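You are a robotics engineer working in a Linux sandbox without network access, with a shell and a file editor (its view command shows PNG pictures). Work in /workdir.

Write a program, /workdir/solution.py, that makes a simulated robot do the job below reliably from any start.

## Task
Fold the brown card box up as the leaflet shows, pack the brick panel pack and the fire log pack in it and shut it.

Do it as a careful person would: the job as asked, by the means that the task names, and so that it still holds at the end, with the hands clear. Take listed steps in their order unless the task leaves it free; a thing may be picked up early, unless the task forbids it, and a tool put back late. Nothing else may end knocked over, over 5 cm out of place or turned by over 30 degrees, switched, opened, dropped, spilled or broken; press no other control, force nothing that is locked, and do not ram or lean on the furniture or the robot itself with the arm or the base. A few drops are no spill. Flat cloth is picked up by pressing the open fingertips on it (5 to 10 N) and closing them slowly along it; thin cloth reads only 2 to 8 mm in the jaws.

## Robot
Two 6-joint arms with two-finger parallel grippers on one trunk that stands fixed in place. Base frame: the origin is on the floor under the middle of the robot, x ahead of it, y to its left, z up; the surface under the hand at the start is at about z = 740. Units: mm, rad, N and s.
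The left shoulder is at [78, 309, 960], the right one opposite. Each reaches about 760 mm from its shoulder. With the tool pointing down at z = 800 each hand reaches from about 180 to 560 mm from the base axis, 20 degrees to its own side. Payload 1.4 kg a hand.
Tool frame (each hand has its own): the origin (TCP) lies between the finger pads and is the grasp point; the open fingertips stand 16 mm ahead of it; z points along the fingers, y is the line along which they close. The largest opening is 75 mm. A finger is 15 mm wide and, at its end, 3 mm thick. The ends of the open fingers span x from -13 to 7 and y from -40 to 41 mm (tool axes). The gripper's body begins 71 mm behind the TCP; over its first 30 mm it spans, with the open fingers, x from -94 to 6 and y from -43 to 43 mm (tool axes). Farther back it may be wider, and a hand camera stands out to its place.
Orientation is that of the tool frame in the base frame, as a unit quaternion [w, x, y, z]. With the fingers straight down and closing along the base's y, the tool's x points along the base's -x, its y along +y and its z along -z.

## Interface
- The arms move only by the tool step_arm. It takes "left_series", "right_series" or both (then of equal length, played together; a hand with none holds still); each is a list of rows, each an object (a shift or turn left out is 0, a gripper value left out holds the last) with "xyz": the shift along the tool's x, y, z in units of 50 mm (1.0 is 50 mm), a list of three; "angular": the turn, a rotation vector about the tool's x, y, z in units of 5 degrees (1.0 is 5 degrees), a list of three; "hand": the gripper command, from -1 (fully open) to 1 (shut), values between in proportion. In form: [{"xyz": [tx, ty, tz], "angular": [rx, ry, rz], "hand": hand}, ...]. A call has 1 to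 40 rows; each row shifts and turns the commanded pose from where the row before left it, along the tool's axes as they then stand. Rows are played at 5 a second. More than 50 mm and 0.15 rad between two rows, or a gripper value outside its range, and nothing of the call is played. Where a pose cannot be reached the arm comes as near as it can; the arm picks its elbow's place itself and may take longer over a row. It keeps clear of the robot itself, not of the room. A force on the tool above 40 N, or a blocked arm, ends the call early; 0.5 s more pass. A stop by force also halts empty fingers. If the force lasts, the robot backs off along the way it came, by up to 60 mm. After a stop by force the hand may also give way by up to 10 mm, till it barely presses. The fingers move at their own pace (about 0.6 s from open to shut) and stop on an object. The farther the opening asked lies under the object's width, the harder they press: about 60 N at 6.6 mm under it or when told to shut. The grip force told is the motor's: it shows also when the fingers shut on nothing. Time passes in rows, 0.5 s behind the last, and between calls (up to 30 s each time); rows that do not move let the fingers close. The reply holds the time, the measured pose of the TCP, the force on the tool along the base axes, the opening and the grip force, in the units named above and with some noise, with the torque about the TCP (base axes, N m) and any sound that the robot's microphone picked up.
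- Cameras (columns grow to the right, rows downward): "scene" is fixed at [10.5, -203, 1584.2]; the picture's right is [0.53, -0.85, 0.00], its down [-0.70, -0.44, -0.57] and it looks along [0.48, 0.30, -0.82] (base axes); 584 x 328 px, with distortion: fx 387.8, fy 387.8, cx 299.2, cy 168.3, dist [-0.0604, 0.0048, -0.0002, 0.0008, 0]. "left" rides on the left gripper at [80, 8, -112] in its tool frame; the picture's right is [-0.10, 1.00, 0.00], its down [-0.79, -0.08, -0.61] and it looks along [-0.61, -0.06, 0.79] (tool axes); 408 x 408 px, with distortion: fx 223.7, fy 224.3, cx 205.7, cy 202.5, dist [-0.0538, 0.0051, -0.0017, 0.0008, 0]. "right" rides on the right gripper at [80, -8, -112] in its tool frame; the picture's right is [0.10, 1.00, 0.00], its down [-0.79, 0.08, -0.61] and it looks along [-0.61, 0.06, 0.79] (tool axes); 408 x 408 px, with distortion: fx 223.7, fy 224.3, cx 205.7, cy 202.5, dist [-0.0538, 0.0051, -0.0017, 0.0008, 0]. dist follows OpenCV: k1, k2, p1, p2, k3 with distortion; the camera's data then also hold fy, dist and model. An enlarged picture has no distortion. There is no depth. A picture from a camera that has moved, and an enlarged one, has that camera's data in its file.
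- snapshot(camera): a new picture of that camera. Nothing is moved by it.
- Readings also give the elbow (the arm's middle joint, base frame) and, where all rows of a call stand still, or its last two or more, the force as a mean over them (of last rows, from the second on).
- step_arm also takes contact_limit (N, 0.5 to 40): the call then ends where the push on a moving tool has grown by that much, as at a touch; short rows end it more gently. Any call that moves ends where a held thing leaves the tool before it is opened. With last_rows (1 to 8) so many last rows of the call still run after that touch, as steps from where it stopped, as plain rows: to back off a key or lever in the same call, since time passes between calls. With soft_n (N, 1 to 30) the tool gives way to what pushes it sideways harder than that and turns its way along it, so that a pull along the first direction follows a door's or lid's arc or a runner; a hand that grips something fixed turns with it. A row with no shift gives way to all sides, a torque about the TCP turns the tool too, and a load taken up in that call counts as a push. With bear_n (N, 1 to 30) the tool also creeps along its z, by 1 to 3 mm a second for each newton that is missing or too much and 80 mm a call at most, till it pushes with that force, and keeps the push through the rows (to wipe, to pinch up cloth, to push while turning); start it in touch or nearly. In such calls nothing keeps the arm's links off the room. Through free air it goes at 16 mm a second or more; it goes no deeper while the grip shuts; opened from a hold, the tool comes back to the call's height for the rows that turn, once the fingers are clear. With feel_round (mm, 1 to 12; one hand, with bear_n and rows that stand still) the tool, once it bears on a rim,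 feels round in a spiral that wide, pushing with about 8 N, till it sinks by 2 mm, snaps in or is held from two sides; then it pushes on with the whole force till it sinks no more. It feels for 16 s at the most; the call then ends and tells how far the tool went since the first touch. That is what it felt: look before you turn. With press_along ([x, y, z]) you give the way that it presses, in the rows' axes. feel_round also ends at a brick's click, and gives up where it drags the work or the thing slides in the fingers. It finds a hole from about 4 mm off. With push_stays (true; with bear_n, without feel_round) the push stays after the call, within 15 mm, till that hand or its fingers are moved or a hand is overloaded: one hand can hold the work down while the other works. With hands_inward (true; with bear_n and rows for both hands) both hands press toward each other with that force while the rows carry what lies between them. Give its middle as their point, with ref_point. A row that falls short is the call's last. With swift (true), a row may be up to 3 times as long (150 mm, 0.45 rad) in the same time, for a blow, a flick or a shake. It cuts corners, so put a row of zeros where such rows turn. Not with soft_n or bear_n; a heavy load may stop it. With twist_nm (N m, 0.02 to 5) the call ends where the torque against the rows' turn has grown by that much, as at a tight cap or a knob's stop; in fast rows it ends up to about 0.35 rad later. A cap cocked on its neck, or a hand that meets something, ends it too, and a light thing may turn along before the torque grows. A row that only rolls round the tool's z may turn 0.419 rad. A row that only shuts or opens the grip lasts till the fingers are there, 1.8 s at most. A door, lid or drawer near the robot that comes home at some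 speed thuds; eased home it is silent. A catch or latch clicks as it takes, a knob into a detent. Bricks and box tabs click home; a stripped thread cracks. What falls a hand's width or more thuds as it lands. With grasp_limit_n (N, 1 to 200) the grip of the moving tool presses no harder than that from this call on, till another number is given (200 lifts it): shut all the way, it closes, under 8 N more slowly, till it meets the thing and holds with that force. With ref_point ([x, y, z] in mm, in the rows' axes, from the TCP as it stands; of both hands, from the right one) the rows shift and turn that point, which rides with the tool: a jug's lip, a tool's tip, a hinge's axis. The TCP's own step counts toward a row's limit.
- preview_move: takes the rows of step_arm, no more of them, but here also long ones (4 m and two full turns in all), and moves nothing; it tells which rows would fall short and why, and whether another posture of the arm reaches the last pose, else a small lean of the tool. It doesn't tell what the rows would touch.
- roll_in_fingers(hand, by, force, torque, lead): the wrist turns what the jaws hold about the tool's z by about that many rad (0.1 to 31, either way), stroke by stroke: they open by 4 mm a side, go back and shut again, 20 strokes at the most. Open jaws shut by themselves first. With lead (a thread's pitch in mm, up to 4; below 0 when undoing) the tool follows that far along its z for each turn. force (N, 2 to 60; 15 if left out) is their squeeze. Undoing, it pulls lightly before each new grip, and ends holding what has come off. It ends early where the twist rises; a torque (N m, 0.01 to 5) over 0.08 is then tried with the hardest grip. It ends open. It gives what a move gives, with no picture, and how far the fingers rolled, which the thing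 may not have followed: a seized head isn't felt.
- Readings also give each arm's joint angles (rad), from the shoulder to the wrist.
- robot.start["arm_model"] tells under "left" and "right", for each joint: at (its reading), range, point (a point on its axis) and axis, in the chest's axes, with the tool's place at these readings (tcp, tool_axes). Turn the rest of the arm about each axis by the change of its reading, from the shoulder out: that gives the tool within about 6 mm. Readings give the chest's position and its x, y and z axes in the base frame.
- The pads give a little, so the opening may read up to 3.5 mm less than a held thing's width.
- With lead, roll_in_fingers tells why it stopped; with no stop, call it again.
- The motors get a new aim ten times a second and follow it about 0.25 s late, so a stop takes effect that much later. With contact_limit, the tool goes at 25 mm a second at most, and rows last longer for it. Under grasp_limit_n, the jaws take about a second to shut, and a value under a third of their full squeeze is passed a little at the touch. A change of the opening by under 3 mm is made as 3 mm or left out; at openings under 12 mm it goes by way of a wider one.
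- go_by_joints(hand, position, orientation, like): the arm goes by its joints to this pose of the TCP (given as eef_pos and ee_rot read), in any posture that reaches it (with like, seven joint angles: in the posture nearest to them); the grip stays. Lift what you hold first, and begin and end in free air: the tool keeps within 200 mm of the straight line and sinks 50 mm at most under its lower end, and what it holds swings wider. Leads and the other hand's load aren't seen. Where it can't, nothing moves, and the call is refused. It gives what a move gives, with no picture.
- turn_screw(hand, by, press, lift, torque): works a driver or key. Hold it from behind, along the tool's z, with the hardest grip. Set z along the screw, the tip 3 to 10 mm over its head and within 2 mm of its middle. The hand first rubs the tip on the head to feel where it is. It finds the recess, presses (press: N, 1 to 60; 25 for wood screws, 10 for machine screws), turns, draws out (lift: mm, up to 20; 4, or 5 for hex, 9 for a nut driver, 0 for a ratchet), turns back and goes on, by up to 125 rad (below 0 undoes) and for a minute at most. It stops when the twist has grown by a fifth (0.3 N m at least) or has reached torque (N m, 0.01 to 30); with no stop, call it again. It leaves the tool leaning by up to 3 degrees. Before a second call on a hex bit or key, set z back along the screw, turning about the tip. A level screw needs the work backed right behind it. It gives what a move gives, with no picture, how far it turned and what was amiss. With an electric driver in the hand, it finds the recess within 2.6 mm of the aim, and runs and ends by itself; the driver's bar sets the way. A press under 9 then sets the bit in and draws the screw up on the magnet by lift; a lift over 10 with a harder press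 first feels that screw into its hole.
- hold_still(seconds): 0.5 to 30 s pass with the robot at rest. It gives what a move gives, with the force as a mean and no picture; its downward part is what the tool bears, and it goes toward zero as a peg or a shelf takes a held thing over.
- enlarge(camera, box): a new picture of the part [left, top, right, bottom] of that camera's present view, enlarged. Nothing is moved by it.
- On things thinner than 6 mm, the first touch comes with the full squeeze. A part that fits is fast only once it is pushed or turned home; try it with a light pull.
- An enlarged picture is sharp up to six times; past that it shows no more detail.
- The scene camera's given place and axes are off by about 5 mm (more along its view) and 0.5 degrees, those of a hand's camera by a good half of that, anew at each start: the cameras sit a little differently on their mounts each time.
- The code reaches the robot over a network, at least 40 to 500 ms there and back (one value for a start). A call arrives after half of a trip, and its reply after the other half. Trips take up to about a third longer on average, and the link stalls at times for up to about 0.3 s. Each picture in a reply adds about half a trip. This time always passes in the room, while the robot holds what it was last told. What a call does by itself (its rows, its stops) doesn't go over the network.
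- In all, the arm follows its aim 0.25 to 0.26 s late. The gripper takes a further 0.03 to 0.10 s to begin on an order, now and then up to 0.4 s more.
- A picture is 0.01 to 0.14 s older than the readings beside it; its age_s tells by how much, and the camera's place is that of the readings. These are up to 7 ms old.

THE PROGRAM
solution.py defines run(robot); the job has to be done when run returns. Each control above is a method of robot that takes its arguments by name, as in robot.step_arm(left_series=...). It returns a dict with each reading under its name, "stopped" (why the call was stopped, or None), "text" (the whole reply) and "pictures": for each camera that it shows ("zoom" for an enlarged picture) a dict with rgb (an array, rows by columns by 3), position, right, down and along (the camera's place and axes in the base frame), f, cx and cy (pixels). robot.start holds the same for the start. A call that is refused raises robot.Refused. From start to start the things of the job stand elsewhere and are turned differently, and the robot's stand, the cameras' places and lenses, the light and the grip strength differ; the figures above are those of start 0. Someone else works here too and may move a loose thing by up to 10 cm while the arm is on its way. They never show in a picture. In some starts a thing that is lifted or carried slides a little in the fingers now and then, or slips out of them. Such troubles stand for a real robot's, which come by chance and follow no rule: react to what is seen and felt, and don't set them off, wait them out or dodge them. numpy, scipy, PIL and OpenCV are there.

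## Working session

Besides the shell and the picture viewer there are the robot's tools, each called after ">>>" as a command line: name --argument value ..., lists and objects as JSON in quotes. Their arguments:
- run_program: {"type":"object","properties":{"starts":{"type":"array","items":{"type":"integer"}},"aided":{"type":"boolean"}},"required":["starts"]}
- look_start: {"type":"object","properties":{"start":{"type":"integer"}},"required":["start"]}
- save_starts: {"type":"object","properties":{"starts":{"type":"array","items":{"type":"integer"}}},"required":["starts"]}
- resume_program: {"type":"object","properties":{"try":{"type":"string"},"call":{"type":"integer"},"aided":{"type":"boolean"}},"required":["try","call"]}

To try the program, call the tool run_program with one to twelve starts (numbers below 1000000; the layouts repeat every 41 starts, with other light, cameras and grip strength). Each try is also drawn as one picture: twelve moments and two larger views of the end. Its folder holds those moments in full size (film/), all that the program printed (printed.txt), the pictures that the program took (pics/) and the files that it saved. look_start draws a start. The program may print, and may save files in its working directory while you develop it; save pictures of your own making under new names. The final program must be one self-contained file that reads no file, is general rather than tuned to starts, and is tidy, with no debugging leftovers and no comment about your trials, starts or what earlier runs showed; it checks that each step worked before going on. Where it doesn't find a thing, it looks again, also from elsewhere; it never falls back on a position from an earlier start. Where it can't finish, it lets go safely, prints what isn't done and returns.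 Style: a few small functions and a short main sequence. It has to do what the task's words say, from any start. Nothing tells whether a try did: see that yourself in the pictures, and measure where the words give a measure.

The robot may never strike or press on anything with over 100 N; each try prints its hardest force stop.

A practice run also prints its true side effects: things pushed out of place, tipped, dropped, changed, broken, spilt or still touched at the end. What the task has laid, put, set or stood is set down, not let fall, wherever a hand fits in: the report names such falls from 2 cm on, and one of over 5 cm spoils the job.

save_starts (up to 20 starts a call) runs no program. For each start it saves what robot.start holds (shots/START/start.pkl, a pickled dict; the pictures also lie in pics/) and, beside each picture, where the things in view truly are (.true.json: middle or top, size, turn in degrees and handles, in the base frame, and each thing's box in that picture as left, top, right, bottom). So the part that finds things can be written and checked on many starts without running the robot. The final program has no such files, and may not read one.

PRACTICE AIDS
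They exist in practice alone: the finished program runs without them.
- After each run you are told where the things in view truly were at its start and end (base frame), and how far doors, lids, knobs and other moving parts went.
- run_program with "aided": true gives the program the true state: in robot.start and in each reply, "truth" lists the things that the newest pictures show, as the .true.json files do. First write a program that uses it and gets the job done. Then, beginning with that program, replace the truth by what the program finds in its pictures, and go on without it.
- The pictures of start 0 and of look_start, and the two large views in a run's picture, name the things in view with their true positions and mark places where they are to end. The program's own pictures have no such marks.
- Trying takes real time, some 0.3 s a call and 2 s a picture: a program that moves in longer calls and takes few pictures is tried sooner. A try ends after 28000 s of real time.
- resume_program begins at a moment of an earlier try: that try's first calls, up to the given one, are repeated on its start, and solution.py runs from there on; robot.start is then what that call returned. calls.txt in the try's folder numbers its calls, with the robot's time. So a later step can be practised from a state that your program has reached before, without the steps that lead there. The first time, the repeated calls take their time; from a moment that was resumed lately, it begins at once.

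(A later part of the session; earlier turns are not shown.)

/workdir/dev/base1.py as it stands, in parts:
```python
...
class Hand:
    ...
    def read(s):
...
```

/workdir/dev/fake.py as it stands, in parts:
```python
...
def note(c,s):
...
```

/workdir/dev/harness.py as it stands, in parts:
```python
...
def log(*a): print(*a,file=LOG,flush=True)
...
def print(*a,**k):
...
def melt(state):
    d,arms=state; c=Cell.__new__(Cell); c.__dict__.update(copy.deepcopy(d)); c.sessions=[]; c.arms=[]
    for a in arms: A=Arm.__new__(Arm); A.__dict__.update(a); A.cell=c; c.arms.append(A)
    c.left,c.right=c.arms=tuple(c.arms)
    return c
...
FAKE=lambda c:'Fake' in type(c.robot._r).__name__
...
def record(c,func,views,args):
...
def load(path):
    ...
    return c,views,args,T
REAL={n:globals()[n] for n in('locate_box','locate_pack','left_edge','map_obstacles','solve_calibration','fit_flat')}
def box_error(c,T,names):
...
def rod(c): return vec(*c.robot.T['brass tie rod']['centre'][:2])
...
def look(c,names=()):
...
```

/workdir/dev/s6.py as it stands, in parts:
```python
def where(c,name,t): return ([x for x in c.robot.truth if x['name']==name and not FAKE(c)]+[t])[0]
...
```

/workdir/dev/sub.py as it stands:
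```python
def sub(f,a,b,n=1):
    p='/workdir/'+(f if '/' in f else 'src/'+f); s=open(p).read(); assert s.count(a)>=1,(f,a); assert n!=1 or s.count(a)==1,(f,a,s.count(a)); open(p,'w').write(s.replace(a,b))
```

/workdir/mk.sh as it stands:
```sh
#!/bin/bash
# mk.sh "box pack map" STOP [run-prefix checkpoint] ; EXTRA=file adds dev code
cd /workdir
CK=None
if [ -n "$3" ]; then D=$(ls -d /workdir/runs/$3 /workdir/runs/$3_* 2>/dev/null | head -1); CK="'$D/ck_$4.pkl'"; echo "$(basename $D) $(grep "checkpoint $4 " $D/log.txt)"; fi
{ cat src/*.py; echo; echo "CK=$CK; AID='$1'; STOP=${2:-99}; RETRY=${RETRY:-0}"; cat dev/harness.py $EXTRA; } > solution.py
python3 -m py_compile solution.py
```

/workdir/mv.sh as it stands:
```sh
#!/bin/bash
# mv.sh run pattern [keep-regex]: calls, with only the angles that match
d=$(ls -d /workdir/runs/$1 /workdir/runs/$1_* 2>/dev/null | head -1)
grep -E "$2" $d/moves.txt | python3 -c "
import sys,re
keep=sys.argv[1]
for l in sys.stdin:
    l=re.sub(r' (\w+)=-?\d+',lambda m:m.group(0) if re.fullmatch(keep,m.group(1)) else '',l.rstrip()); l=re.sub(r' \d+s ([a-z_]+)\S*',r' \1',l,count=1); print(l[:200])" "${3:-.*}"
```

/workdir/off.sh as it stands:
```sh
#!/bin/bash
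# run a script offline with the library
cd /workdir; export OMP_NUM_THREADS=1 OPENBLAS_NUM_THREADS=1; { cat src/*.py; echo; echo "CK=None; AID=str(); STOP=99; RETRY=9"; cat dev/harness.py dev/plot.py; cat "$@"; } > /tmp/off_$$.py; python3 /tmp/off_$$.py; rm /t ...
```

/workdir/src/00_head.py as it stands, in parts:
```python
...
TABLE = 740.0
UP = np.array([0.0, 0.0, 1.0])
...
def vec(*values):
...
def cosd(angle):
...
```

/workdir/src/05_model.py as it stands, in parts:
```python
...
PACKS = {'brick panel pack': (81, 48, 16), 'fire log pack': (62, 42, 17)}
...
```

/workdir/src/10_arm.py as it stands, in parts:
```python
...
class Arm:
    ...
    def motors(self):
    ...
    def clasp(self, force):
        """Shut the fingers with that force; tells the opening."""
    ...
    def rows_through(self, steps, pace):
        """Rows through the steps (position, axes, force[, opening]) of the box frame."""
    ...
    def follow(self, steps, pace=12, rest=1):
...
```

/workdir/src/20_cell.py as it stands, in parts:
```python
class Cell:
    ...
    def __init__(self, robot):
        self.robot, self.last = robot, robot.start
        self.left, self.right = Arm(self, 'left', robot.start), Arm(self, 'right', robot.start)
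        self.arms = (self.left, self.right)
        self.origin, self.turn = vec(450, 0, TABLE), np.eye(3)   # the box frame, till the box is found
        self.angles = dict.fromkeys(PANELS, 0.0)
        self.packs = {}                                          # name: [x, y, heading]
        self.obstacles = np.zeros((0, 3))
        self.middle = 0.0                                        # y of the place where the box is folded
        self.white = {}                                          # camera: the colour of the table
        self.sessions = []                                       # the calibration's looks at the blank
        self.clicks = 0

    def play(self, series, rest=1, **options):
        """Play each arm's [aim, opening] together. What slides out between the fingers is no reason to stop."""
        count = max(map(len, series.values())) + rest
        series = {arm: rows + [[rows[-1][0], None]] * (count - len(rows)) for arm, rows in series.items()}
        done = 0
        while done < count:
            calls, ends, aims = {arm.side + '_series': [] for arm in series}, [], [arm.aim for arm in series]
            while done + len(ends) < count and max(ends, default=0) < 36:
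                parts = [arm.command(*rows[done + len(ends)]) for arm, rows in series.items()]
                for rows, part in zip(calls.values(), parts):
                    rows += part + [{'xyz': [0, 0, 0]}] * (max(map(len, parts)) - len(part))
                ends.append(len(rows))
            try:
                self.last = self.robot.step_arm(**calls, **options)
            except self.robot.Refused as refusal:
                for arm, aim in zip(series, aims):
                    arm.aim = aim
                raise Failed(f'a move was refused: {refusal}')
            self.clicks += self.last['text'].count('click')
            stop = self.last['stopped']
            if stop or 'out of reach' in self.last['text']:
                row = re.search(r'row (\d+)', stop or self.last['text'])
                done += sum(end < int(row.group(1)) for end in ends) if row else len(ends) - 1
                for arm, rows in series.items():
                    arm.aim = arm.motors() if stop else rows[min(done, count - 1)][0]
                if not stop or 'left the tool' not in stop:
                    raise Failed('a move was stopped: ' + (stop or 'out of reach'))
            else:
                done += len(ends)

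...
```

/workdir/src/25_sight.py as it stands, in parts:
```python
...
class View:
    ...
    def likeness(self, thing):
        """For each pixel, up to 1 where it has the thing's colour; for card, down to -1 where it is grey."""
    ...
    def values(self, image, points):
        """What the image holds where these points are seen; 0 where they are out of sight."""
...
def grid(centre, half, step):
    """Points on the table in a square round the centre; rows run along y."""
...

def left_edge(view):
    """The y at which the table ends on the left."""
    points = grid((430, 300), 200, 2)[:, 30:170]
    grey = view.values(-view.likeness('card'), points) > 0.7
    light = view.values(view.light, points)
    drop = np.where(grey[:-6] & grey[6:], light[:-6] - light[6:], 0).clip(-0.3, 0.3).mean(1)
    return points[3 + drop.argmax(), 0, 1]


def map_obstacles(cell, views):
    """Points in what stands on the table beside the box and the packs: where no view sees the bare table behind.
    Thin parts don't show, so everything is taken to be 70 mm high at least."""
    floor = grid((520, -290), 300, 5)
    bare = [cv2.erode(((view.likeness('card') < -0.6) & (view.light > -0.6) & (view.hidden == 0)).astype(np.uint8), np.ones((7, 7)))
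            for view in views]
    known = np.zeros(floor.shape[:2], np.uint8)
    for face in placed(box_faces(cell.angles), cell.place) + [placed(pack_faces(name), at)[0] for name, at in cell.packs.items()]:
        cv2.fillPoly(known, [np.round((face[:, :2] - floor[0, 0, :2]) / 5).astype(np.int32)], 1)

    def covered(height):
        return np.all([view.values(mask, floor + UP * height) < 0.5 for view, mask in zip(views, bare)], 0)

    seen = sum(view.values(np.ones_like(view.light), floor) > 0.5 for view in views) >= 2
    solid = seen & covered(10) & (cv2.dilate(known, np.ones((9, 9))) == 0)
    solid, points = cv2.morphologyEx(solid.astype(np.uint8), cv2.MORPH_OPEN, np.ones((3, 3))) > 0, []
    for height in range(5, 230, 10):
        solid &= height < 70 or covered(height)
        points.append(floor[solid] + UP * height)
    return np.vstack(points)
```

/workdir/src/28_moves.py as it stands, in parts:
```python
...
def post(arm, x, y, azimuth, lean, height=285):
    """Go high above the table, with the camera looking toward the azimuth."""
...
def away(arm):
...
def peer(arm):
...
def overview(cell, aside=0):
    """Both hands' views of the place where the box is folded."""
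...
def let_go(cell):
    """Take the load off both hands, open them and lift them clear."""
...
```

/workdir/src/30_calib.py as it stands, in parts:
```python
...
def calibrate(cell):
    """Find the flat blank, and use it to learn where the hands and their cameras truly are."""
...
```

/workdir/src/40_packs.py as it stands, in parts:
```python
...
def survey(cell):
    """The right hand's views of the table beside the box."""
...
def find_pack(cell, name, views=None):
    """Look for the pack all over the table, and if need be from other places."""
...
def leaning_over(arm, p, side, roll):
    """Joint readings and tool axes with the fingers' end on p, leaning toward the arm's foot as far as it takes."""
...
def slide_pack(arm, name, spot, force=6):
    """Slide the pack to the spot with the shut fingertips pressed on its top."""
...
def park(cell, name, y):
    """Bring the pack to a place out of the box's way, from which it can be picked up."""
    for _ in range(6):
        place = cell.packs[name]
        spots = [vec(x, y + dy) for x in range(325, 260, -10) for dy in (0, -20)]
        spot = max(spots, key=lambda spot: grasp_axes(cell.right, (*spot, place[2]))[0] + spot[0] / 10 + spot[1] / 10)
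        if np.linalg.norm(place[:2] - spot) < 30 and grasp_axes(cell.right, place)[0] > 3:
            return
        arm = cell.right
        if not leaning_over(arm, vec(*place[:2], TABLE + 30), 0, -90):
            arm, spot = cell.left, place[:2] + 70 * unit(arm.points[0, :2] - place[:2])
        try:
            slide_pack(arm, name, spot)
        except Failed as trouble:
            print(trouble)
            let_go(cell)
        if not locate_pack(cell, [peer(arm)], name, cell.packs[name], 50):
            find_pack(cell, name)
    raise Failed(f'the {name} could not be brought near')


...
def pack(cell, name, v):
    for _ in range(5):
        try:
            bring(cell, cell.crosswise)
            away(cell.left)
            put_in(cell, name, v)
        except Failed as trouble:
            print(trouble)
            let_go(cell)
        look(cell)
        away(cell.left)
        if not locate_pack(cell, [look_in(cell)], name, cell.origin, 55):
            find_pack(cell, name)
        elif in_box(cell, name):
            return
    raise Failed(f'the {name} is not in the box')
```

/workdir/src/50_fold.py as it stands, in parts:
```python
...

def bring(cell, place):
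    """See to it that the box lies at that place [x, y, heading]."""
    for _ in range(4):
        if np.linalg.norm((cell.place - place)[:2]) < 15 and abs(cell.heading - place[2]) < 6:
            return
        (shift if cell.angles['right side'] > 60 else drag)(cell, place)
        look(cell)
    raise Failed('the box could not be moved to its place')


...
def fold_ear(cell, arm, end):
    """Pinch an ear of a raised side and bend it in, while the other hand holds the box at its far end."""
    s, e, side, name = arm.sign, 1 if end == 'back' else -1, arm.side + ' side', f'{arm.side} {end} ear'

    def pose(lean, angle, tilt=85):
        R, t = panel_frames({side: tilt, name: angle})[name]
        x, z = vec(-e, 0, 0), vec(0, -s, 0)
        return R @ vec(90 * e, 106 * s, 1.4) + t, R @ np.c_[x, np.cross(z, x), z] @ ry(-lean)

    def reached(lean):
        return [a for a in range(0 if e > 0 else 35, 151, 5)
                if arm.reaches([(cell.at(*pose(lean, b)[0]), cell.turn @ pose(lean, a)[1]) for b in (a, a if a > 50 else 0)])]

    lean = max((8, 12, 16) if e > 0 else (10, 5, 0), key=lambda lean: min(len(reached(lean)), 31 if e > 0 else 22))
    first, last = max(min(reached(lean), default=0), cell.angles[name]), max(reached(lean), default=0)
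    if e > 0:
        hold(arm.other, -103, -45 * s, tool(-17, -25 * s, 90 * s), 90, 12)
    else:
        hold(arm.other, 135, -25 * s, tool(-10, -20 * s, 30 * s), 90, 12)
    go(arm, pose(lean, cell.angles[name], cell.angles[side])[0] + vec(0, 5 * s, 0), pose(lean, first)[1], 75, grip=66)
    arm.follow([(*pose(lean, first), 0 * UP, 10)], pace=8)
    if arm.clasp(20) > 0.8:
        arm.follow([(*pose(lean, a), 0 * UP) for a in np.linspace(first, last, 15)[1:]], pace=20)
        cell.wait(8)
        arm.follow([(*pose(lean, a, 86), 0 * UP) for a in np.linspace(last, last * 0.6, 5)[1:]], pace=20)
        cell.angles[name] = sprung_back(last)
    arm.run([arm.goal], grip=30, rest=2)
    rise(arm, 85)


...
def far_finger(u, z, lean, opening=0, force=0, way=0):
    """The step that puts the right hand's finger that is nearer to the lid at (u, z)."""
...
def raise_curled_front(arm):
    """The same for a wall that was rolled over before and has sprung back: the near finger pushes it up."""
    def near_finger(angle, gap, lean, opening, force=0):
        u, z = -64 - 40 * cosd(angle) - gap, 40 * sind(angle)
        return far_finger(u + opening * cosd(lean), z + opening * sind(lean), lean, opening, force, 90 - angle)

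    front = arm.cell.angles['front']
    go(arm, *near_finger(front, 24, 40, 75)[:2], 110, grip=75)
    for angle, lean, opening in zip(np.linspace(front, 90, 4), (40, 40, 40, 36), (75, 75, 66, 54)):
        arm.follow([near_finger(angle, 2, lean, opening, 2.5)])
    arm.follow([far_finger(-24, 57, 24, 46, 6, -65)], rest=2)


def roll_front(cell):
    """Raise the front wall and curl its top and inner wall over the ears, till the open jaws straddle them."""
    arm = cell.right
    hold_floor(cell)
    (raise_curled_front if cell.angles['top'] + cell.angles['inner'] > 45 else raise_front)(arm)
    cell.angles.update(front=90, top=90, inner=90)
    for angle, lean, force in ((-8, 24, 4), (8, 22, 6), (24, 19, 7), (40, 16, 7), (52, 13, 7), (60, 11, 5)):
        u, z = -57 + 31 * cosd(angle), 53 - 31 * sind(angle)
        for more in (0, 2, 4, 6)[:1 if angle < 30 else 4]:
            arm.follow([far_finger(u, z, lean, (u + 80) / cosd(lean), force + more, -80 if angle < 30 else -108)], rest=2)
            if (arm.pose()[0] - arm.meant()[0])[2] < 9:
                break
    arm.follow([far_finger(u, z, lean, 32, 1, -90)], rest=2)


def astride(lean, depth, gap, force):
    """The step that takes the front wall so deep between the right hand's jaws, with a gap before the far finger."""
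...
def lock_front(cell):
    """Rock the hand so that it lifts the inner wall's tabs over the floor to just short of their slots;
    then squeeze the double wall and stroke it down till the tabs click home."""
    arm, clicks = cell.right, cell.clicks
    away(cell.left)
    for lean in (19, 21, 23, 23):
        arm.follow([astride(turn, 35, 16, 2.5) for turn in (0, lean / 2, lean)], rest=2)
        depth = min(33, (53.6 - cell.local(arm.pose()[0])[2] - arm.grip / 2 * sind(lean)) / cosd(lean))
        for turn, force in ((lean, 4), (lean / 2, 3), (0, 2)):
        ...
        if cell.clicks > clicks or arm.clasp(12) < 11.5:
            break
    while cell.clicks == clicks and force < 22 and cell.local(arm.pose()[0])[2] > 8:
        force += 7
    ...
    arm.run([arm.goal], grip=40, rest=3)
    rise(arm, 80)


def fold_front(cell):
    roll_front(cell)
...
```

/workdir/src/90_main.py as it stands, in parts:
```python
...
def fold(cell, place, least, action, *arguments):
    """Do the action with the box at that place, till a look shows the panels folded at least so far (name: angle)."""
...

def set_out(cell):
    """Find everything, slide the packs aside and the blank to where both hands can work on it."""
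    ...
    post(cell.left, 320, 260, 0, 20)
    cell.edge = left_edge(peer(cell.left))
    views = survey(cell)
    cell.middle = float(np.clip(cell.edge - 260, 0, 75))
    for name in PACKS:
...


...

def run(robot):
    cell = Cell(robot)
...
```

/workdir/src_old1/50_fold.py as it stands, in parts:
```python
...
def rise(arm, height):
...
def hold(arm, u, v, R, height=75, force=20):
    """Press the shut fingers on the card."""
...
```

```bash
cd /workdir && ./mv.sh 069_start3 'roll_front|lock_front' 'front|top|inner' | grep -v 'travel\|settle\|rise' | awk -F'[# ]' '($2>474 && $2<535) || $2>705' | cut -c1-115; for s in 17 6; do echo; ./mv.sh 069_start$s 'lock_front' 'top|inner' | grep -v 'travel\|settle\|rise' | cut -c1-110; done
```

```text
#475 roll_front R[-61.3 15. 19.5] e[-2.3 3. -4.3] w44.5 box(356,-68;90) front=90 inner=47 top=98
#476 roll_front R[-60.2 14.4 20.] e[0.6 2.4 -2.4] w39.8 box(356,-68;90) front=90 inner=50 top=98
#477 roll_front R[-53.7 14.5 22.2] e[3.6 2.5 -0.9] w32.3 box(356,-68;90) front=90 inner=48 top=97
#480 lock_front R[-56.9 15.4 13.9] e[1.5 3.4 -0.2] w39.1 box(356,-68;91) front=90 inner=60 top=98
#481 lock_front R[-57.9 13.9 15.4] e[6.1 1.8 -2.8] w33.3 box(357,-68;92) front=90 inner=74 top=88
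#482 lock_front R[-58.5 13.3 17.6] e[2.8 1.3 -1.9] w20.4 box(357,-68;92) front=90 inner=92 top=76
#483 lock_front R[-59.9 14.7 17.] e[-1.2 2.7 -3.6] w12.2 box(356,-68;91) front=90 inner=106 top=71 stopped in row 6
#484 lock_front R[-60.5 15.2 17.7] e[-1.8 3.2 -2.9] w11.9 box(356,-68;91) front=90 inner=106 top=71
#485 clasp R[-60.4 15.5 17.7] e[-1.7 3.5 -2.9] w8.8 box(356,-67;91) front=90 inner=110 top=70
#486 lock_front R[-61.6 15.8 16.8] e[-0.9 3.8 -3.8] w8.8 box(356,-68;91) front=90 inner=110 top=70
#487 lock_front R[-61.2 16.3 15.7] e[-0.5 4.3 -4.9] w8.8 box(356,-68;91) front=90 inner=110 top=70
#488 lock_front R[-61.5 17. 14.8] e[-0.9 5. -5.8] w8.8 box(356,-68;91) front=90 inner=110 top=70
#489 lock_front R[-61.1 16. 20.2] e[-0.5 4. -0.4] w8.8 box(355,-69;91 tilt1) front=90 inner=110 top=70
#490 lock_front R[-60.6 15.9 21.2] e[0. 3.9 0.6] w19.0 box(355,-72;91) front=89 inner=95 top=70
#491 lock_front R[-60.8 14.9 23.6] e[-0.1 2.9 3.] w40.1 box(355,-75;91) front=87 inner=77 top=68
#505 hold L[8. 31. -1.5] e[2. -1. -5.5] w0.0 box(358,-63;91) front=52 inner=62 top=54
#507 go R[-83.2 13.5 57.7] e[0.2 1.5 1.6] w75.1 box(358,-63;91) front=52 inner=62 top=54
#509 raise_curled_front R[-59.8 6.8 61.6] e[1.5 -5.2 5.5] w75.1 box(358,-63;91) front=58 inner=61 top=53
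#510 raise_curled_front R[-51.7 7. 64.4] e[2.2 -5. 3.9] w75.1 box(358,-63;91) front=68 inner=60 top=52
#511 raise_curled_front R[-47.2 7.1 63.6] e[2.1 -4.9 3.3] w66.3 box(358,-63;91) front=80 inner=60 top=52
#512 raise_curled_front R[-42.4 7.7 59.7] e[1.7 -4.3 3.9] w54.7 box(358,-63;91) front=90 inner=60 top=52
#513 raise_curled_front R[-47.6 12.8 41.2] e[-2.6 0.8 -6.5] w46.2 box(358,-63;91) front=82 inner=60 top=52
#514 roll_front R[-56.4 12.6 38.3] e[-3.3 0.6 -7.1] w59.2 box(358,-63;91) front=58 inner=59 top=51
#515 roll_front R[-58.8 12. 29.3] e[-5.7 0. -8.5] w59.2 box(358,-63;91) front=53 inner=59 top=51
#516 roll_front R[-61.8 17.8 21.4] e[-7.5 5.8 -10.1] w53.0 box(358,-63;91) front=52 inner=59 top=51
#517 roll_front R[-67.9 18. 17.2] e[-11.3 6. -9.1] w49.6 box(358,-63;91) front=49 inner=76 top=42
#518 roll_front R[-67.9 18. 16.8] e[-8.9 6. -6.9] w49.6 box(358,-63;91) front=51 inner=76 top=42
#519 roll_front R[-68.2 18.1 16.7] e[-7.4 6.1 -5.7] w49.6 box(358,-63;91) front=52 inner=76 top=42
#520 roll_front R[-63.7 17.3 19.] e[-6.5 5.3 -4.1] w49.6 box(358,-63;91) front=55 inner=76 top=40
#523 lock_front R[-53.8 13.6 14.6] e[4.5 1.6 0.4] w47.9 box(359,-52;92) front=73 inner=82 top=37
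#524 lock_front R[-58.3 11.8 14.2] e[5.7 -0.3 -4.1] w47.6 box(361,-54;92) front=72 inner=85 top=35
#525 lock_front R[-59.6 12. 14.1] e[1.8 -0. -5.4] w47.6 box(361,-54;91) front=63 inner=84 top=36
#526 lock_front R[-59.4 13.2 15.8] e[-0.8 1.2 -4.8] w47.6 box(359,-53;91) front=55 inner=84 top=35
#527 clasp R[-59. 13.2 16.2] e[-0.4 1.2 -4.4] w47.6 box(359,-52;91) front=55 inner=84 top=35
#528 lock_front R[-51.1 11. 15.4] e[7.8 -1. 1.8] w47.3 box(362,-45;92 tilt1) front=69 inner=85 top=36
#529 lock_front R[-53.3 9.9 13.5] e[11.3 -2.1 -4.4] w46.9 box(362,-46;92) front=69 inner=85 top=36
#530 lock_front R[-59.9 12. 13.9] e[1.8 -0. -5.4] w46.9 box(360,-52;91 tilt1) front=62 inner=83 top=37
#531 lock_front R[-58.6 13.9 16.8] e[0. 1.8 -3.8] w46.9 box(358,-50;91 tilt1) front=52 inner=83 top=36
#532 clasp R[-59. 13.6 16.9] e[-0.4 1.6 -3.7] w46.9 box(358,-50;91 tilt1) front=52 inner=83 top=36
#533 lock_front R[-49.1 10.4 15.] e[10.4 -1.6 2.] w46.9 box(362,-42;92 tilt1) front=70 inner=84 top=36
#534 lock_front R[-53.5 8.9 13.3] e[11.6 -3.1 -4.4] w46.9 box(364,-46;91) front=70 inner=83 top=36
#706 raise_curled_front R[-60.2 7.1 56.9] e[3.8 -4.9 3.1] w75.1 box(354,-65;90) front=53 inner=41 top=41
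#707 raise_curled_front R[-51.9 7.2 62.3] e[4.1 -4.8 2.9] w75.1 box(354,-65;90) front=68 inner=41 top=41
#708 raise_curled_front R[-47.2 6.1 64.] e[3.2 -5.9 4.] w66.3 box(354,-65;90) front=80 inner=41 top=41
#709 raise_curled_front R[-42.3 6.8 61.4] e[1.9 -5.2 5.5] w53.7 box(354,-65;90) front=91 inner=41 top=41
#710 raise_curled_front R[-44.8 8.5 41.9] e[0.2 -3.4 -5.8] w45.9 box(354,-65;90) front=88 inner=54 top=51
#711 roll_front R[-51.4 9.9 42.3] e[1.8 -2.1 -3.1] w59.2 box(354,-65;90) front=80 inner=55 top=51
#712 roll_front R[-51.9 10.6 31.7] e[1.2 -1.4 -6.1] w59.2 box(354,-65;90) front=82 inner=67 top=51
#713 roll_front R[-52.4 10.6 25.1] e[1.9 -1.4 -6.5] w54.1 box(354,-65;90) front=84 inner=72 top=57
#714 roll_front R[-61.3 10.2 16.5] e[-4.7 -1.8 -9.9] w49.6 box(354,-65;90) front=86 inner=86 top=60
#715 roll_front R[-66.9 10.9 12.4] e[-7.9 -1.1 -11.3] w44.5 box(354,-65;90) front=88 inner=90 top=70
#716 roll_front R[-64.2 11.2 14.1] e[-3.4 -0.8 -8.3] w39.8 box(354,-65;90) front=88 inner=89 top=71
#717 roll_front R[-56.8 10.7 17.1] e[0.4 -1.3 -6.] w32.0 box(354,-65;90) front=88 inner=84 top=73
#720 lock_front R[-52.9 9.5 12.2] e[5.4 -2.5 -1.9] w39.1 box(355,-60;91) front=88 inner=82 top=76
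#721 lock_front R[-59.4 10.4 11.7] e[4.6 -1.7 -6.5] w24.1 box(356,-61;90 tilt1) front=90 inner=104 top=70 stopped i
#722 lock_front R[-59.8 9.5 13.4] e[4.3 -2.5 -4.8] w24.1 box(356,-61;90 tilt2) front=90 inner=104 top=70
#723 lock_front R[-62.1 10.3 16.7] e[-0.7 -1.7 -2.8] w18.4 box(355,-64;90 tilt2) front=90 inner=107 top=70 stopped 
#724 lock_front R[-61. 9.7 17.6] e[0.4 -2.3 -1.9] w18.4 box(354,-64;90) front=90 inner=106 top=70
#725 lock_front R[-60.9 10.7 20.4] e[-2.2 -1.3 -0.2] w13.6 box(354,-67;90) front=89 inner=102 top=71
#726 clasp R[-60.5 11.1 21.] e[-1.8 -0.9 0.4] w9.2 box(355,-65;90) front=90 inner=107 top=73
#727 lock_front R[-60.8 11.3 19.6] e[-0.2 -0.8 -1.] w9.2 box(355,-65;90) front=90 inner=107 top=73
#728 lock_front R[-61.3 11.9 16.6] e[-0.6 -0.1 -4.] w9.2 box(355,-65;90) front=90 inner=101 top=80
#729 lock_front R[-62.8 12.4 2.3] e[-2.2 0.4 -18.3] w9.5 box(355,-66;90) front=90 inner=99 top=82 heard: click, cli
#730 lock_front R[-60.1 7.9 24.4] e[0.6 -4.1 3.8] w9.2 box(357,-65;90) front=90 inner=99 top=82
#731 lock_front R[-60. 8.5 24.4] e[0.6 -3.5 3.8] w19.0 box(357,-66;90) front=90 inner=98 top=81
#732 lock_front R[-59.4 8.3 26.] e[1.2 -3.7 5.4] w40.1 box(357,-66;90) front=90 inner=98 top=81

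#473 lock_front R[-53. 10.5 22.3] e[5.3 -1.5 8.2] w24.1 box(371,-121;90) inner=54 top=98 stopped in row 3 (rig
#474 lock_front R[-54.2 12.6 15.9] e[4.2 0.6 1.7] w38.9 box(370,-121;91) inner=57 top=97
#475 lock_front R[-55.4 11.9 17.3] e[8.6 -0.2 -0.9] w31.1 box(369,-119;91) inner=70 top=90
#476 lock_front R[-55.9 12.3 19.1] e[5.5 0.3 -0.4] w20.4 box(369,-119;91) inner=86 top=79
#477 lock_front R[-57.2 12.8 18.] e[1.4 0.8 -2.6] w13.2 box(369,-120;91) inner=101 top=72 stopped in row 8 (ri
#478 lock_front R[-56.7 12.5 18.6] e[1.9 0.5 -2.] w13.2 box(369,-120;91) inner=101 top=72
#479 clasp R[-57.5 13.4 18.5] e[1.2 1.4 -2.1] w11.8 box(369,-120;91) inner=104 top=71
#480 lock_front R[-55.4 14.5 11.7] e[3.6 2.5 -1.9] w40.6 box(369,-118;91) inner=104 top=70
#481 lock_front R[-61. 12.9 11.5] e[3.6 0.9 -6.5] w26.3 box(370,-118;91) inner=104 top=70
#482 lock_front R[-62.7 14.9 12.2] e[-1.1 2.9 -7.2] w19.6 box(369,-120;91) inner=102 top=77 stopped in row 5 (
#483 lock_front R[-61.7 15.9 13.] e[-0.1 3.9 -6.3] w19.6 box(368,-120;90) inner=102 top=77
#484 lock_front R[-59.8 15.8 16.2] e[-1.2 3.8 -4.4] w13.4 box(368,-122;90) inner=100 top=79
#485 clasp R[-59.6 16.1 16.5] e[-1. 4.1 -4.1] w9.0 box(368,-120;90) inner=101 top=80
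#486 lock_front R[-60.5 16.5 15.5] e[0.1 4.5 -5.1] w9.0 box(368,-121;90) inner=101 top=80
#487 lock_front R[-60.6 16.8 15.] e[0.1 4.8 -5.6] w9.0 box(368,-121;90) inner=100 top=80
#488 lock_front R[-60.7 16.9 14.3] e[-0. 4.9 -6.3] w9.0 box(368,-121;90) inner=100 top=80 heard: click, click
#489 lock_front R[-60.4 15.4 18.9] e[0.2 3.4 -1.7] w9.0 box(367,-122;90 tilt1) inner=100 top=80
#490 lock_front R[-61.3 15.1 19.6] e[-0.7 3.1 -1.] w19.0 box(367,-122;90) inner=99 top=80
#491 lock_front R[-61.4 14.8 20.] e[-0.7 2.8 -0.6] w40.0 box(367,-122;90) inner=99 top=80

#490 lock_front R[-53.1 12.5 11.5] e[5.2 0.5 -2.6] w37.4 box(360,-70;91) inner=66 top=93
#491 lock_front R[-58.5 10.7 12.5] e[5.5 -1.3 -5.7] w26.2 box(361,-70;91 tilt1) inner=99 top=72
#492 lock_front R[-61.3 12.5 14.5] e[0.1 0.5 -4.9] w20.7 box(361,-72;91 tilt1) inner=104 top=71 stopped in row
#493 lock_front R[-62.3 13.5 11.3] e[-1. 1.5 -8.2] w18.6 box(360,-73;91) inner=106 top=70
#494 lock_front R[-61.4 13.5 14.8] e[-2.8 1.5 -5.8] w13.5 box(359,-75;91) inner=108 top=70
#495 clasp R[-61. 12.9 15.3] e[-2.4 0.9 -5.3] w8.9 box(360,-74;91) inner=106 top=74
#496 lock_front R[-61.4 13.4 14.8] e[-0.7 1.4 -5.8] w8.9 box(360,-74;91) inner=106 top=74
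#497 lock_front R[-61.7 13.9 14.3] e[-1. 1.9 -6.3] w8.9 box(360,-74;91) inner=105 top=75
#498 lock_front R[-61.8 14.1 11.5] e[-1.1 2.1 -9.1] w9.1 box(360,-74;91) inner=100 top=81 heard: click, click
#499 lock_front R[-61.9 14.7 14.6] e[-1.2 2.7 -6.] w8.9 box(358,-75;91 tilt1) inner=100 top=81
#500 lock_front R[-61.8 14.7 16.] e[-1.1 2.7 -4.6] w19.0 box(358,-75;91) inner=98 top=81
#501 lock_front R[-61. 12.8 19.6] e[-0.3 0.7 -1.] w40.1 box(358,-75;91) inner=98 top=81
```

```bash
cd /workdir && cat > /tmp/e.py <<'EOF'
exec(open('dev/sub.py').read())
sub('20_cell.py','''                for arm, rows in series.items():
                    arm.aim = arm.motors() if stop else rows[min(done, count - 1)][0]
''','''                series = {arm: series.get(arm, [[arm.aim, None]] * count) for arm in self.arms}
                for arm, rows in series.items():                 # a stop leaves both arms aiming where they stand
                    arm.aim = arm.motors() if stop else rows[min(done, count - 1)][0]
''')
s=open('src/50_fold.py').read()
a=s.index("    while cell.clicks == clicks and force < 22"); b=s.index("    rise(arm, 80)\n\n\ndef fold_front")
new='''    for lean, force in ((0, 6), (5, 8), (10, 8), (15, 8), (19, 8)):
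        if cell.clicks == clicks:
            cell.play({arm: arm.rows_through([(*astride(lean, depth, 0, force)[:3], 0)], 4)}, rest=3, grasp_limit_n=10)
    arm.run([arm.goal], push=-UP, rest=2)
    arm.run([], grip=44, rest=3)
'''
open('src/50_fold.py','w').write(s[:a]+new+s[b:])
sub('50_fold.py',"(u + 80) / cosd(lean)","(u + 71) / cosd(lean)")
sub('50_fold.py',"arm.follow([far_finger(-24, 57, 24, 46, 6, -65)], rest=2)","arm.follow([far_finger(-24, 57, 24, 46, 4, -45)], rest=2)")
# table edges
s=open('src/25_sight.py').read()
a=s.index("def left_edge(view):"); b=s.index("def map_obstacles")
new='''def table_end(view, points):
    """Of these rows of points, which lead off the table, the one on its edge; the last one if none is seen to be."""
    grey = view.values(-view.likeness('card'), points) > 0.7
    light = view.values(view.light, points)
    drop = np.where(grey[:-6] & grey[6:], light[:-6] - light[6:], 0).clip(-0.3, 0.3).mean(1)
    return points[3 + drop.argmax() if drop.max() > 0.03 else -1, 0]


'''
open('src/25_sight.py','w').write(s[:a]+new+s[b:])
sub('90_main.py',"    cell.edge = left_edge(peer(cell.left))\n    views = survey(cell)\n","""    cell.edge = table_end(peer(cell.left), grid((430, 300), 200, 2)[:, 30:170])[1]
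    views = survey(cell)
    cell.near = table_end(views[-1], grid((280, -350), 90, 2).transpose(1, 0, 2)[::-1])[0]
""")
sub('dev/harness.py',"'locate_pack','left_edge',","'locate_pack','table_end',")
sub('dev/harness.py','''def left_edge(view):
    c=view.arm.cell
    if FAKE(c): return rod(c)[1]+531
    tag=record(c,'edge',[view],()); r=REAL['left_edge'](view);''','''def table_end(view,P):
    c=view.arm.cell
    if FAKE(c): return vec(max(190,rod(c)[0]-330),rod(c)[1]+531)
    tag=record(c,'edge',[view],()); r=REAL['table_end'](view,P);''')
sub('dev/harness.py',"c.left,c.right=c.arms=tuple(c.arms)","c.left,c.right=c.arms=tuple(c.arms); c.__dict__.setdefault('near',200)")
EOF
python3 /tmp/e.py; cat > /tmp/t.py <<'EOF'
import glob
for f in sorted(glob.glob('/workdir/runs/*/v*_map.pkl')):
    c,views,_,T=load(f); P=grid((280, -350), 90, 2).transpose(1, 0, 2)[::-1]; v=views[3]
    grey = v.values(-v.likeness('card'), P) > 0.7; light = v.values(v.light, P); drop = np.where(grey[:-6] & grey[6:], light[:-6] - light[6:], 0).clip(-0.3, 0.3).mean(1)
    e=load(glob.glob(f[:-12]+'v*_edge.pkl')[0])[1][0]; P2=grid((430, 300), 200, 2)[:, 30:170]
    grey = e.values(-e.likeness('card'), P2) > 0.7; light = e.values(e.light, P2); d2 = np.where(grey[:-6] & grey[6:], light[:-6] - light[6:], 0).clip(-0.3, 0.3).mean(1)
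    log(f[14:26],T['brass tie rod']['centre'][0]-330,REAL['table_end'](v,P)[0],f'{drop.max():.3f}',T['brass tie rod']['centre'][1]+531,REAL['table_end'](e,P2)[1],f'{d2.max():.3f}')
EOF
./off.sh /tmp/t.py
```

```text
058_start0/v 225.0 238.0 0.300 222.0 224.0 0.296
058_start13/ 225.0 232.0 0.180 373.0 364.0 0.209
058_start9/v 125.0 190.0 0.026 323.0 316.0 0.287
066_start1/v 125.0 190.0 0.021 323.0 320.0 0.291
066_start17/ 275.0 286.0 0.289 172.0 168.0 0.299
066_start2/v 225.0 234.0 0.300 172.0 214.0 0.144
069_start17/ 275.0 282.0 0.293 172.0 170.0 0.300
069_start3/v 175.0 348.0 0.044 222.0 226.0 0.184
069_start4/v 175.0 344.0 0.042 272.0 266.0 0.266
069_start5/v 225.0 230.0 0.273 222.0 238.0 0.119
069_start6/v 175.0 344.0 0.031 222.0 222.0 0.276
```

```bash
cd /workdir && sed -i 's/if drop.max() > 0.03 else -1/if drop.max() > 0.08 else -1/' src/25_sight.py; cat > /tmp/t.py <<'EOF'
import glob
ims=[]
for r in ('066_start2','069_start5','069_start3','069_start17'):
    c,(e,),_,T=load(glob.glob(f'/workdir/runs/{r}/v*_edge.pkl')[0]); P=grid((430, 300), 200, 1.5)
    rgb=np.stack([e.values(e.pic['rgb'][...,k].astype(np.float32),P) for k in range(3)],-1).astype(np.uint8).copy()
    y=REAL['table_end'](e,grid((430, 300), 200, 2)[:, 30:170])[1]; j=int((y-P[0,0,1])/1.5); rgb[j,::4]=(255,0,0); ims.append(rgb.transpose(1,0,2)[::-1,::-1])
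cv2.imwrite('/workdir/pics/a.png',np.hstack(ims)[...,::-1])
EOF
./off.sh /tmp/t.py
```

```text
(no output)
```

View /workdir/pics/a.png

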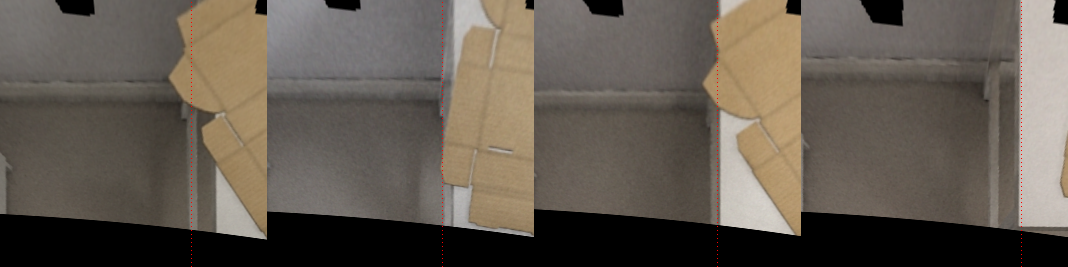

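```bash
cd /workdir && cat > /tmp/e.py <<'EOF'
exec(open('dev/sub.py').read())
sub('25_sight.py','''    drop = np.where(grey[:-6] & grey[6:], light[:-6] - light[6:], 0).clip(-0.3, 0.3).mean(1)
    return points[3 + drop.argmax() if drop.max() > 0.08 else -1, 0]
''','''    usable = grey[:-4] & grey[4:] & (light[:-4] > -0.25)
    drop = np.where(usable, light[:-4] - light[4:], 0).clip(-0.5, 0.5).sum(1) / np.maximum(usable.sum(1), 20)
    return points[2 + drop.argmax() if drop.max() > 0.14 else -1, 0]
''')
sub('90_main.py',"grid((430, 300), 200, 2)[:, 30:170]","grid((430, 300), 200, 2)")
EOF
python3 /tmp/e.py; cat > /tmp/t.py <<'EOF'
import glob
def dr(v,P):
    grey = v.values(-v.likeness('card'), P) > 0.7; light = v.values(v.light, P); usable = grey[:-4] & grey[4:] & (light[:-4] > -0.25)
    drop = np.where(usable, light[:-4] - light[4:], 0).clip(-0.5, 0.5).sum(1) / np.maximum(usable.sum(1), 20); k=drop.argmax(); d=drop.copy(); d[max(0,k-6):k+7]=0
    return f'{drop.max():.2f}/{d.max():.2f} n{usable[k].sum()} l{np.median(light[k][usable[k]]):.2f}'
for f in sorted(glob.glob('/workdir/runs/*/v*_map.pkl')):
    c,views,_,T=load(f); P=grid((280, -350), 90, 2).transpose(1, 0, 2)[::-1]; v=views[3]
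    e=load(glob.glob(f[:-12]+'v*_edge.pkl')[0])[1][0]; P2=grid((430, 300), 200, 2)
    log(f[14:26],T['brass tie rod']['centre'][0]-330,REAL['table_end'](v,P)[0],dr(v,P),'|',T['brass tie rod']['centre'][1]+531,REAL['table_end'](e,P2)[1],dr(e,P2))
EOF
./off.sh /tmp/t.py
```

```text
058_start0/v 225.0 234.0 0.50/0.03 n91 l-0.05 | 222.0 220.0 0.50/0.00 n164 l0.01
058_start13/ 225.0 228.0 0.30/0.03 n20 l0.03 | 373.0 368.0 0.46/0.02 n81 l-0.13
058_start9/v 125.0 190.0 0.02/0.02 n91 l-0.08 | 323.0 320.0 0.49/0.00 n165 l-0.15
066_start1/v 125.0 190.0 0.02/0.01 n91 l0.15 | 323.0 326.0 0.50/0.02 n163 l-0.21
066_start17/ 275.0 280.0 0.44/0.03 n58 l-0.07 | 172.0 176.0 0.50/0.00 n25 l-0.24
066_start2/v 225.0 232.0 0.46/0.03 n91 l-0.09 | 172.0 178.0 0.50/0.00 n48 l-0.05
069_start17/ 275.0 278.0 0.46/0.03 n39 l-0.06 | 172.0 172.0 0.50/0.00 n170 l-0.09
069_start3/v 175.0 190.0 0.03/0.01 n91 l0.03 | 222.0 220.0 0.50/0.00 n96 l0.05
069_start4/v 175.0 190.0 0.03/0.01 n91 l0.05 | 272.0 270.0 0.50/0.01 n79 l-0.08
069_start5/v 225.0 228.0 0.31/0.02 n91 l-0.18 | 222.0 220.0 0.33/0.00 n74 l-0.18
069_start6/v 175.0 190.0 0.02/0.01 n91 l0.10 | 222.0 226.0 0.47/0.01 n108 l-0.02
```

```bash
cd /workdir && cat > /tmp/e.py <<'EOF'
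exec(open('dev/sub.py').read())
sub('25_sight.py','light[:-4] > -0.25','light[:-4] > -0.4')
sub('50_fold.py',"hold(arm.other, -103, -45 * s,","hold(arm.other, max(-103, cell.near + 18 - cell.origin[0]), -45 * s,")
sub('40_packs.py',"for x in range(325, 260, -10) for dy","for x in np.maximum(range(325, 260, -10), cell.near + 42) for dy")
sub('40_packs.py',"bring(cell, cell.crosswise)","bring(cell, cell.places['lid'])")
sub('40_packs.py','''    for _ in range(6):
        place = cell.packs[name]''','''    stuck = False
    for _ in range(6):
        place = cell.packs[name]''')
sub('40_packs.py','''        if not leaning_over(arm, vec(*place[:2], TABLE + 30), 0, -90):''','''        if stuck or not leaning_over(arm, vec(*place[:2], TABLE + 30), 0, -90):''')
sub('40_packs.py','''            slide_pack(arm, name, spot)
        except Failed as trouble:
            print(trouble)
            let_go(cell)
''','''            slide_pack(arm, name, spot)
            stuck = False
        except Failed as trouble:
            print(trouble)
            let_go(cell)
            stuck = not stuck
''')
s=open('src/90_main.py').read()
a=s.index("def set_out"); b=s.index("def run(robot)")
new='''def choose_places(cell):
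    """Where the box is to lie [x, y, heading] for each part of the work: on the table, within reach, clear of things."""
    x, y = max(372, cell.near + 70), min(30, cell.edge - 292)
    tall = cell.obstacles[(cell.obstacles[:, 2] > TABLE + 110) & (cell.obstacles[:, 1] > y - 300)]
    cell.places = {'sides': vec(max(390, cell.near + 105), cell.middle, 0),
                   'front': vec(np.clip(tall[:, 0].min(initial=999) - 135, 330, x), y, 90),
                   'wings': vec(max(310, cell.near + 25), np.clip(cell.edge - 242, 0, 100), 0),
                   'tuck': vec(x, y, 90), 'lid': vec(x, max(y, -70), 90)}


def set_out(cell):
    """Find everything, slide the packs aside and the blank to where both hands can work on it."""
    calibrate(cell)
    post(cell.left, 320, 260, 0, 20)
    cell.edge = table_end(peer(cell.left), grid((430, 300), 200, 2))[1]
    views = survey(cell)
    cell.near = table_end(views[-1], grid((280, -350), 90, 2).transpose(1, 0, 2)[::-1])[0]
    cell.middle = float(np.clip(cell.edge - 260, 0, 75))
    for name in PACKS:
        find_pack(cell, name, views)
    away(cell.left)
    cell.obstacles = map_obstacles(cell, views + overview(cell))
    choose_places(cell)
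    away(cell.left)
    for name, aside in zip(sorted(PACKS, key=lambda name: cell.packs[name][0] + cell.packs[name][1]), (410, 310)):
        park(cell, name, cell.places['front'][1] - aside)
    look(cell)
    bring(cell, cell.places['sides'])
    calibrate(cell)


def fold_up(cell):
    """The leaflet's steps 2 to 6."""
    left, right = cell.arms
    for arm in (right, left):
        fold(cell, 'sides', {arm.side + ' side': 60}, fold_side, arm)
    for arm, end in ((left, 'back'), (right, 'back'), (right, 'front'), (left, 'front')):
        fold(cell, 'sides', {f'{arm.side} {end} ear': 50}, fold_ear, arm, end)
    fold(cell, 'front', {'front': 10}, lift_front)
    fold(cell, 'front', {'front': 76, 'top': 60, 'inner': 70}, fold_front)
    fold(cell, 'front', {'front': 76}, level_front)
    cell.angles.update({'left side': 89, 'right side': 89, 'front': 90, 'top': 90, 'inner': 90})
    for arm in (right, left):
        fold(cell, 'wings', {arm.side + ' back ear': 80}, press_ear, arm)
    for arm in (right, left):
        fold(cell, 'wings', {arm.side + ' wing': 72}, fold_wing, arm)
    fold(cell, 'tuck', {'tuck': 40}, fold_tuck)


def fill(cell):
    for name in sorted(PACKS, key=lambda name: -cell.packs[name][1]):
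        pack(cell, name, 27 if name == 'brick panel pack' else -29)


def shut(cell):
    fold(cell, 'lid', {'back': 14}, raise_lid)
    fold(cell, 'lid', {'back': 80, 'lid': 80}, shut_lid)


'''
open('src/90_main.py','w').write(s[:a]+new+s[b:])
sub('90_main.py',"bring(cell, place)\n","bring(cell, cell.places[place])\n")
sub('20_cell.py',"        self.middle = 0.0 ","        self.near, self.edge = 0.0, 500.0                        # x of the table's near edge, y of its left one\n        self.places = {}                                         # where the box is to lie for each part of the work\n        self.middle = 0.0 ")
sub('dev/harness.py',"c.__dict__.setdefault('near',200)","c.__dict__.setdefault('near',200)\n    if 'lengthwise' in d and 'places' not in d: choose_places(c)")
EOF
python3 /tmp/e.py; ./mk.sh "box pack map" 99; ./drys.sh 17 2 4 5 | grep -v ": 9}"; RETRY=0 ./mk.sh "" 10 069_start3 8
```

```text
-- 17
 > fold_ear left back {'right-right side': 9, 'right-right front ear': 6}
 > fold_ear right back {'right-right front ear': 6, 'left-left front ear': 6}
 > fold_ear right front {'left-left front ear': 6}
 > DONE {}
-- 2
 > DONE {}
-- 4
 > DONE {}
-- 5
 > DONE {}
069_start3 == checkpoint 8 call 457 842s
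```

>>> resume_program --try "069_start3" --call 457 --aided true

```text
start 3: the program ran to its end; ended at 939 s after 56 calls; force stops 0; side effects: none; picture: runs/070_start3/film.png
truly, at the start (base frame, mm): brown card box middle [403.0, 33.0, 741.0], turned -55.0 degrees; brick panel pack middle [519.0, -160.0, 748.0], turned -110.0 degrees; brown card box inside top [405.0, 34.0, 743.0], turned -55.0 degrees; fire log pack middle [631.0, -52.0, 748.0], turned 162.0 degrees; brown card box left side middle [345.0, 117.0, 741.0], turned to -0.0 degrees (shut 90.0, open 0.0); brown card box left front ear middle [271.0, 66.0, 741.0], turned to -0.0 degrees (shut 90.0, open 0.0); brown card box left back ear middle [419.0, 167.0, 741.0], turned to 0.0 degrees (shut 90.0, open 0.0); brass tie rod middle [505.0, -309.0, 836.0], turned 90.0 degrees; brown card box right front ear middle [387.0, -102.0, 741.0], turned to -0.0 degrees (shut 90.0, open 0.0); brown card box inner wall middle [282.0, -51.0, 741.0], turned to -0.0 degrees (shut 90.0, open 0.0); brown card box front wall middle [329.0, -18.0, 741.0], turned to -0.0 degrees (shut 90.0, open 0.0); brown card box wall top middle [306.0, -35.0, 741.0], turned to -0.0 degrees (shut 90.0, open 0.0); brown card box back wall middle [477.0, 84.0, 741.0], turned to -0.0 degrees (shut 90.0, open 0.0); brown card box left lid wing middle [498.0, 208.0, 741.0], turned to 0.0 degrees (shut 90.0, open 0.0); brown card box right side middle [461.0, -52.0, 741.0], turned to -0.0 degrees (shut 90.0, open 0.0); brown card box lid middle [547.0, 131.0, 741.0], turned to -0.0 degrees (shut 90.0, open 0.0)
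truly, at the end (base frame, mm): brown card box middle [357.0, -66.0, 742.0], turned 1.0 degrees; brick panel pack middle [338.0, -479.0, 748.0], turned -160.0 degrees; brown card box inside top [357.0, -64.0, 743.0], turned 1.0 degrees; fire log pack middle [340.0, -372.0, 748.0], turned 118.0 degrees; brown card box wall top middle [358.0, -127.0, 792.0], turned to 90.6 degrees (shut 90.0, open 0.0); brown card box front wall middle [358.0, -130.0, 767.0], turned to 89.4 degrees (shut 90.0, open 0.0); brown card box inner wall middle [358.0, -123.0, 767.0], turned to 88.6 degrees (shut 90.0, open 0.0); brass tie rod middle [505.0, -309.0, 836.0], turned 90.0 degrees; brown card box left side middle [280.0, -67.0, 767.0], turned to 89.2 degrees (shut 90.0, open 0.0); brown card box lid flap middle [352.0, 188.0, 741.0], turned to 0.0 degrees (shut 90.0, open 0.0); brown card box lid middle [354.0, 109.0, 742.0], turned to 0.1 degrees (shut 90.0, open 0.0); brown card box left lid wing middle [263.0, 110.0, 742.0], turned to 0.1 degrees (shut 90.0, open 0.0); brown card box right side middle [434.0, -64.0, 767.0], turned to 89.2 degrees (shut 90.0, open 0.0); brown card box left back ear middle [308.0, -4.0, 767.0], turned to 85.8 degrees (shut 90.0, open 0.0); brown card box right lid wing middle [444.0, 113.0, 742.0], turned to 0.1 degrees (shut 90.0, open 0.0); brown card box right back ear middle [405.0, 1.0, 767.0], turned to 79.3 degrees (shut 90.0, open 0.0)
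truly, parts that move: brown card box left side turns from 90 (shut) to 0 (open) degrees: -0 at the start, -0 to 141.8 on the way, 89.2 at the end; brown card box left front ear turns from 90 (shut) to 0 (open) degrees: -0 at the start, -15.1 to 150.1 on the way, 89.6 at the end; brown card box left back ear turns from 90 (shut) to 0 (open) degrees: 0 at the start, -15 to 145.5 on the way, 85.8 at the end; brown card box right front ear turns from 90 (shut) to 0 (open) degrees: -0 at the start, -20.8 to 149.4 on the way, 89.6 at the end; brown card box inner wall turns from 90 (shut) to 0 (open) degrees: -0 at the start, -0 to 106.7 on the way, 88.6 at the end; brown card box front wall turns from 90 (shut) to 0 (open) degrees: -0 at the start, -0 to 90.8 on the way, 89.4 at the end; brown card box wall top turns from 90 (shut) to 0 (open) degrees: -0 at the start, -0 to 98.1 on the way, 90.6 at the end; brown card box back wall turns from 90 (shut) to 0 (open) degrees: -0 at the start, -2.3 to 3 on the way, -0.1 at the end
```

```bash
cd /workdir && ./mv.sh 070_start3 'roll_front|lock_front' 'top|inner' | grep -v 'travel\|settle\|rise' | cut -c1-115 | tail -18
```

```text
#471 roll_front R[-49.8 13.5 40.6] e[-1.2 1.5 1.] w49.0 box(356,-68;90) inner=16 top=81
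#472 roll_front R[-49.2 13.6 31.5] e[0.7 1.6 -1.6] w44.9 box(356,-68;90) inner=19 top=96
#473 roll_front R[-54.7 13.2 24.] e[-2.5 1.2 -3.7] w40.1 box(356,-68;90) inner=37 top=98
#474 roll_front R[-56.9 14. 21.7] e[-2.5 2. -3.] w35.4 box(356,-68;90) inner=46 top=98
#475 roll_front R[-55.2 13.4 22.1] e[1. 1.4 -1.2] w30.6 box(356,-68;90) inner=49 top=98
#476 roll_front R[-52. 12.9 24.9] e[5.2 0.9 1.8] w30.6 box(356,-68;90) inner=44 top=97
#479 lock_front R[-57.1 13.6 15.3] e[1.3 1.6 1.2] w38.8 box(357,-68;91) inner=60 top=97
#480 lock_front R[-57.5 12.7 16.5] e[6.6 0.7 -1.8] w30.9 box(357,-67;91) inner=79 top=84
#481 lock_front R[-58.8 12.5 18.7] e[2.6 0.5 -0.8] w19.0 box(357,-67;91) inner=97 top=73 stopped in row 10 (right h
#482 lock_front L[319. 40. 287.8] e[0. 2. 2.8] w74.8 R[-58.5 12.1 18.6] e[2.9 0.1 -0.8] w19.0 box(357,-67;91) inner
#483 lock_front R[-59.2 13.8 18.3] e[-0.6 1.8 -2.3] w12.9 box(356,-67;91) inner=105 top=71 stopped in row 6 (right 
#484 lock_front L[320.2 40.5 287.6] e[1.2 2.5 2.6] w74.8 R[-59.3 14.5 18.] e[-0.6 2.5 -2.6] w12.9 box(355,-67;91) i
#485 clasp R[-59.3 14.2 18.7] e[-0.6 2.2 -1.9] w9.2 box(356,-66;91) inner=107 top=74
#486 lock_front R[-60.2 15.2 17.1] e[0.5 3.2 -3.5] w9.2 box(356,-66;91) inner=106 top=74
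#487 lock_front R[-60.2 14.6 16.5] e[1.9 2.6 -3.6] w9.9 box(356,-67;91) inner=102 top=78
#488 lock_front R[-59.6 13.3 18.5] e[4. 1.3 -1.3] w11.6 box(357,-66;91 tilt1) inner=101 top=80 heard: click, click
#489 lock_front R[-58.8 12.4 23.7] e[4.8 0.4 3.9] w10.9 box(357,-66;91 tilt3) inner=101 top=80
#490 lock_front R[-62.9 10.3 24.1] e[0.7 -1.7 4.3] w43.9 box(357,-66;91) inner=100 top=79
```

```bash
cd /workdir && cat > dev/x2.py <<'EOF'
_lf=lock_front; NL=[0]
def lock_front(cell):
    NL[0]+=1
    if NL[0]>1: return _lf(cell)
    arm=cell.right; away(cell.left); lean=19
    arm.follow([astride(turn, 30, 16, 2.5) for turn in (0, lean / 2, lean)], rest=2)
    for turn, force in ((lean, 2), (lean / 2, 1), (0, 0)):
        cell.play({arm: arm.rows_through([astride(turn, 30, 4, force)], 4)}, rest=3, grasp_limit_n=16)
    arm.clasp(25); arm.run([], grip=44, rest=3); rise(arm,80); note(cell,'forced')
EOF
RETRY=3 EXTRA=dev/x2.py ./mk.sh "" 10 069_start6 8
```

```text
069_start6 == checkpoint 8 call 468 1020s
```

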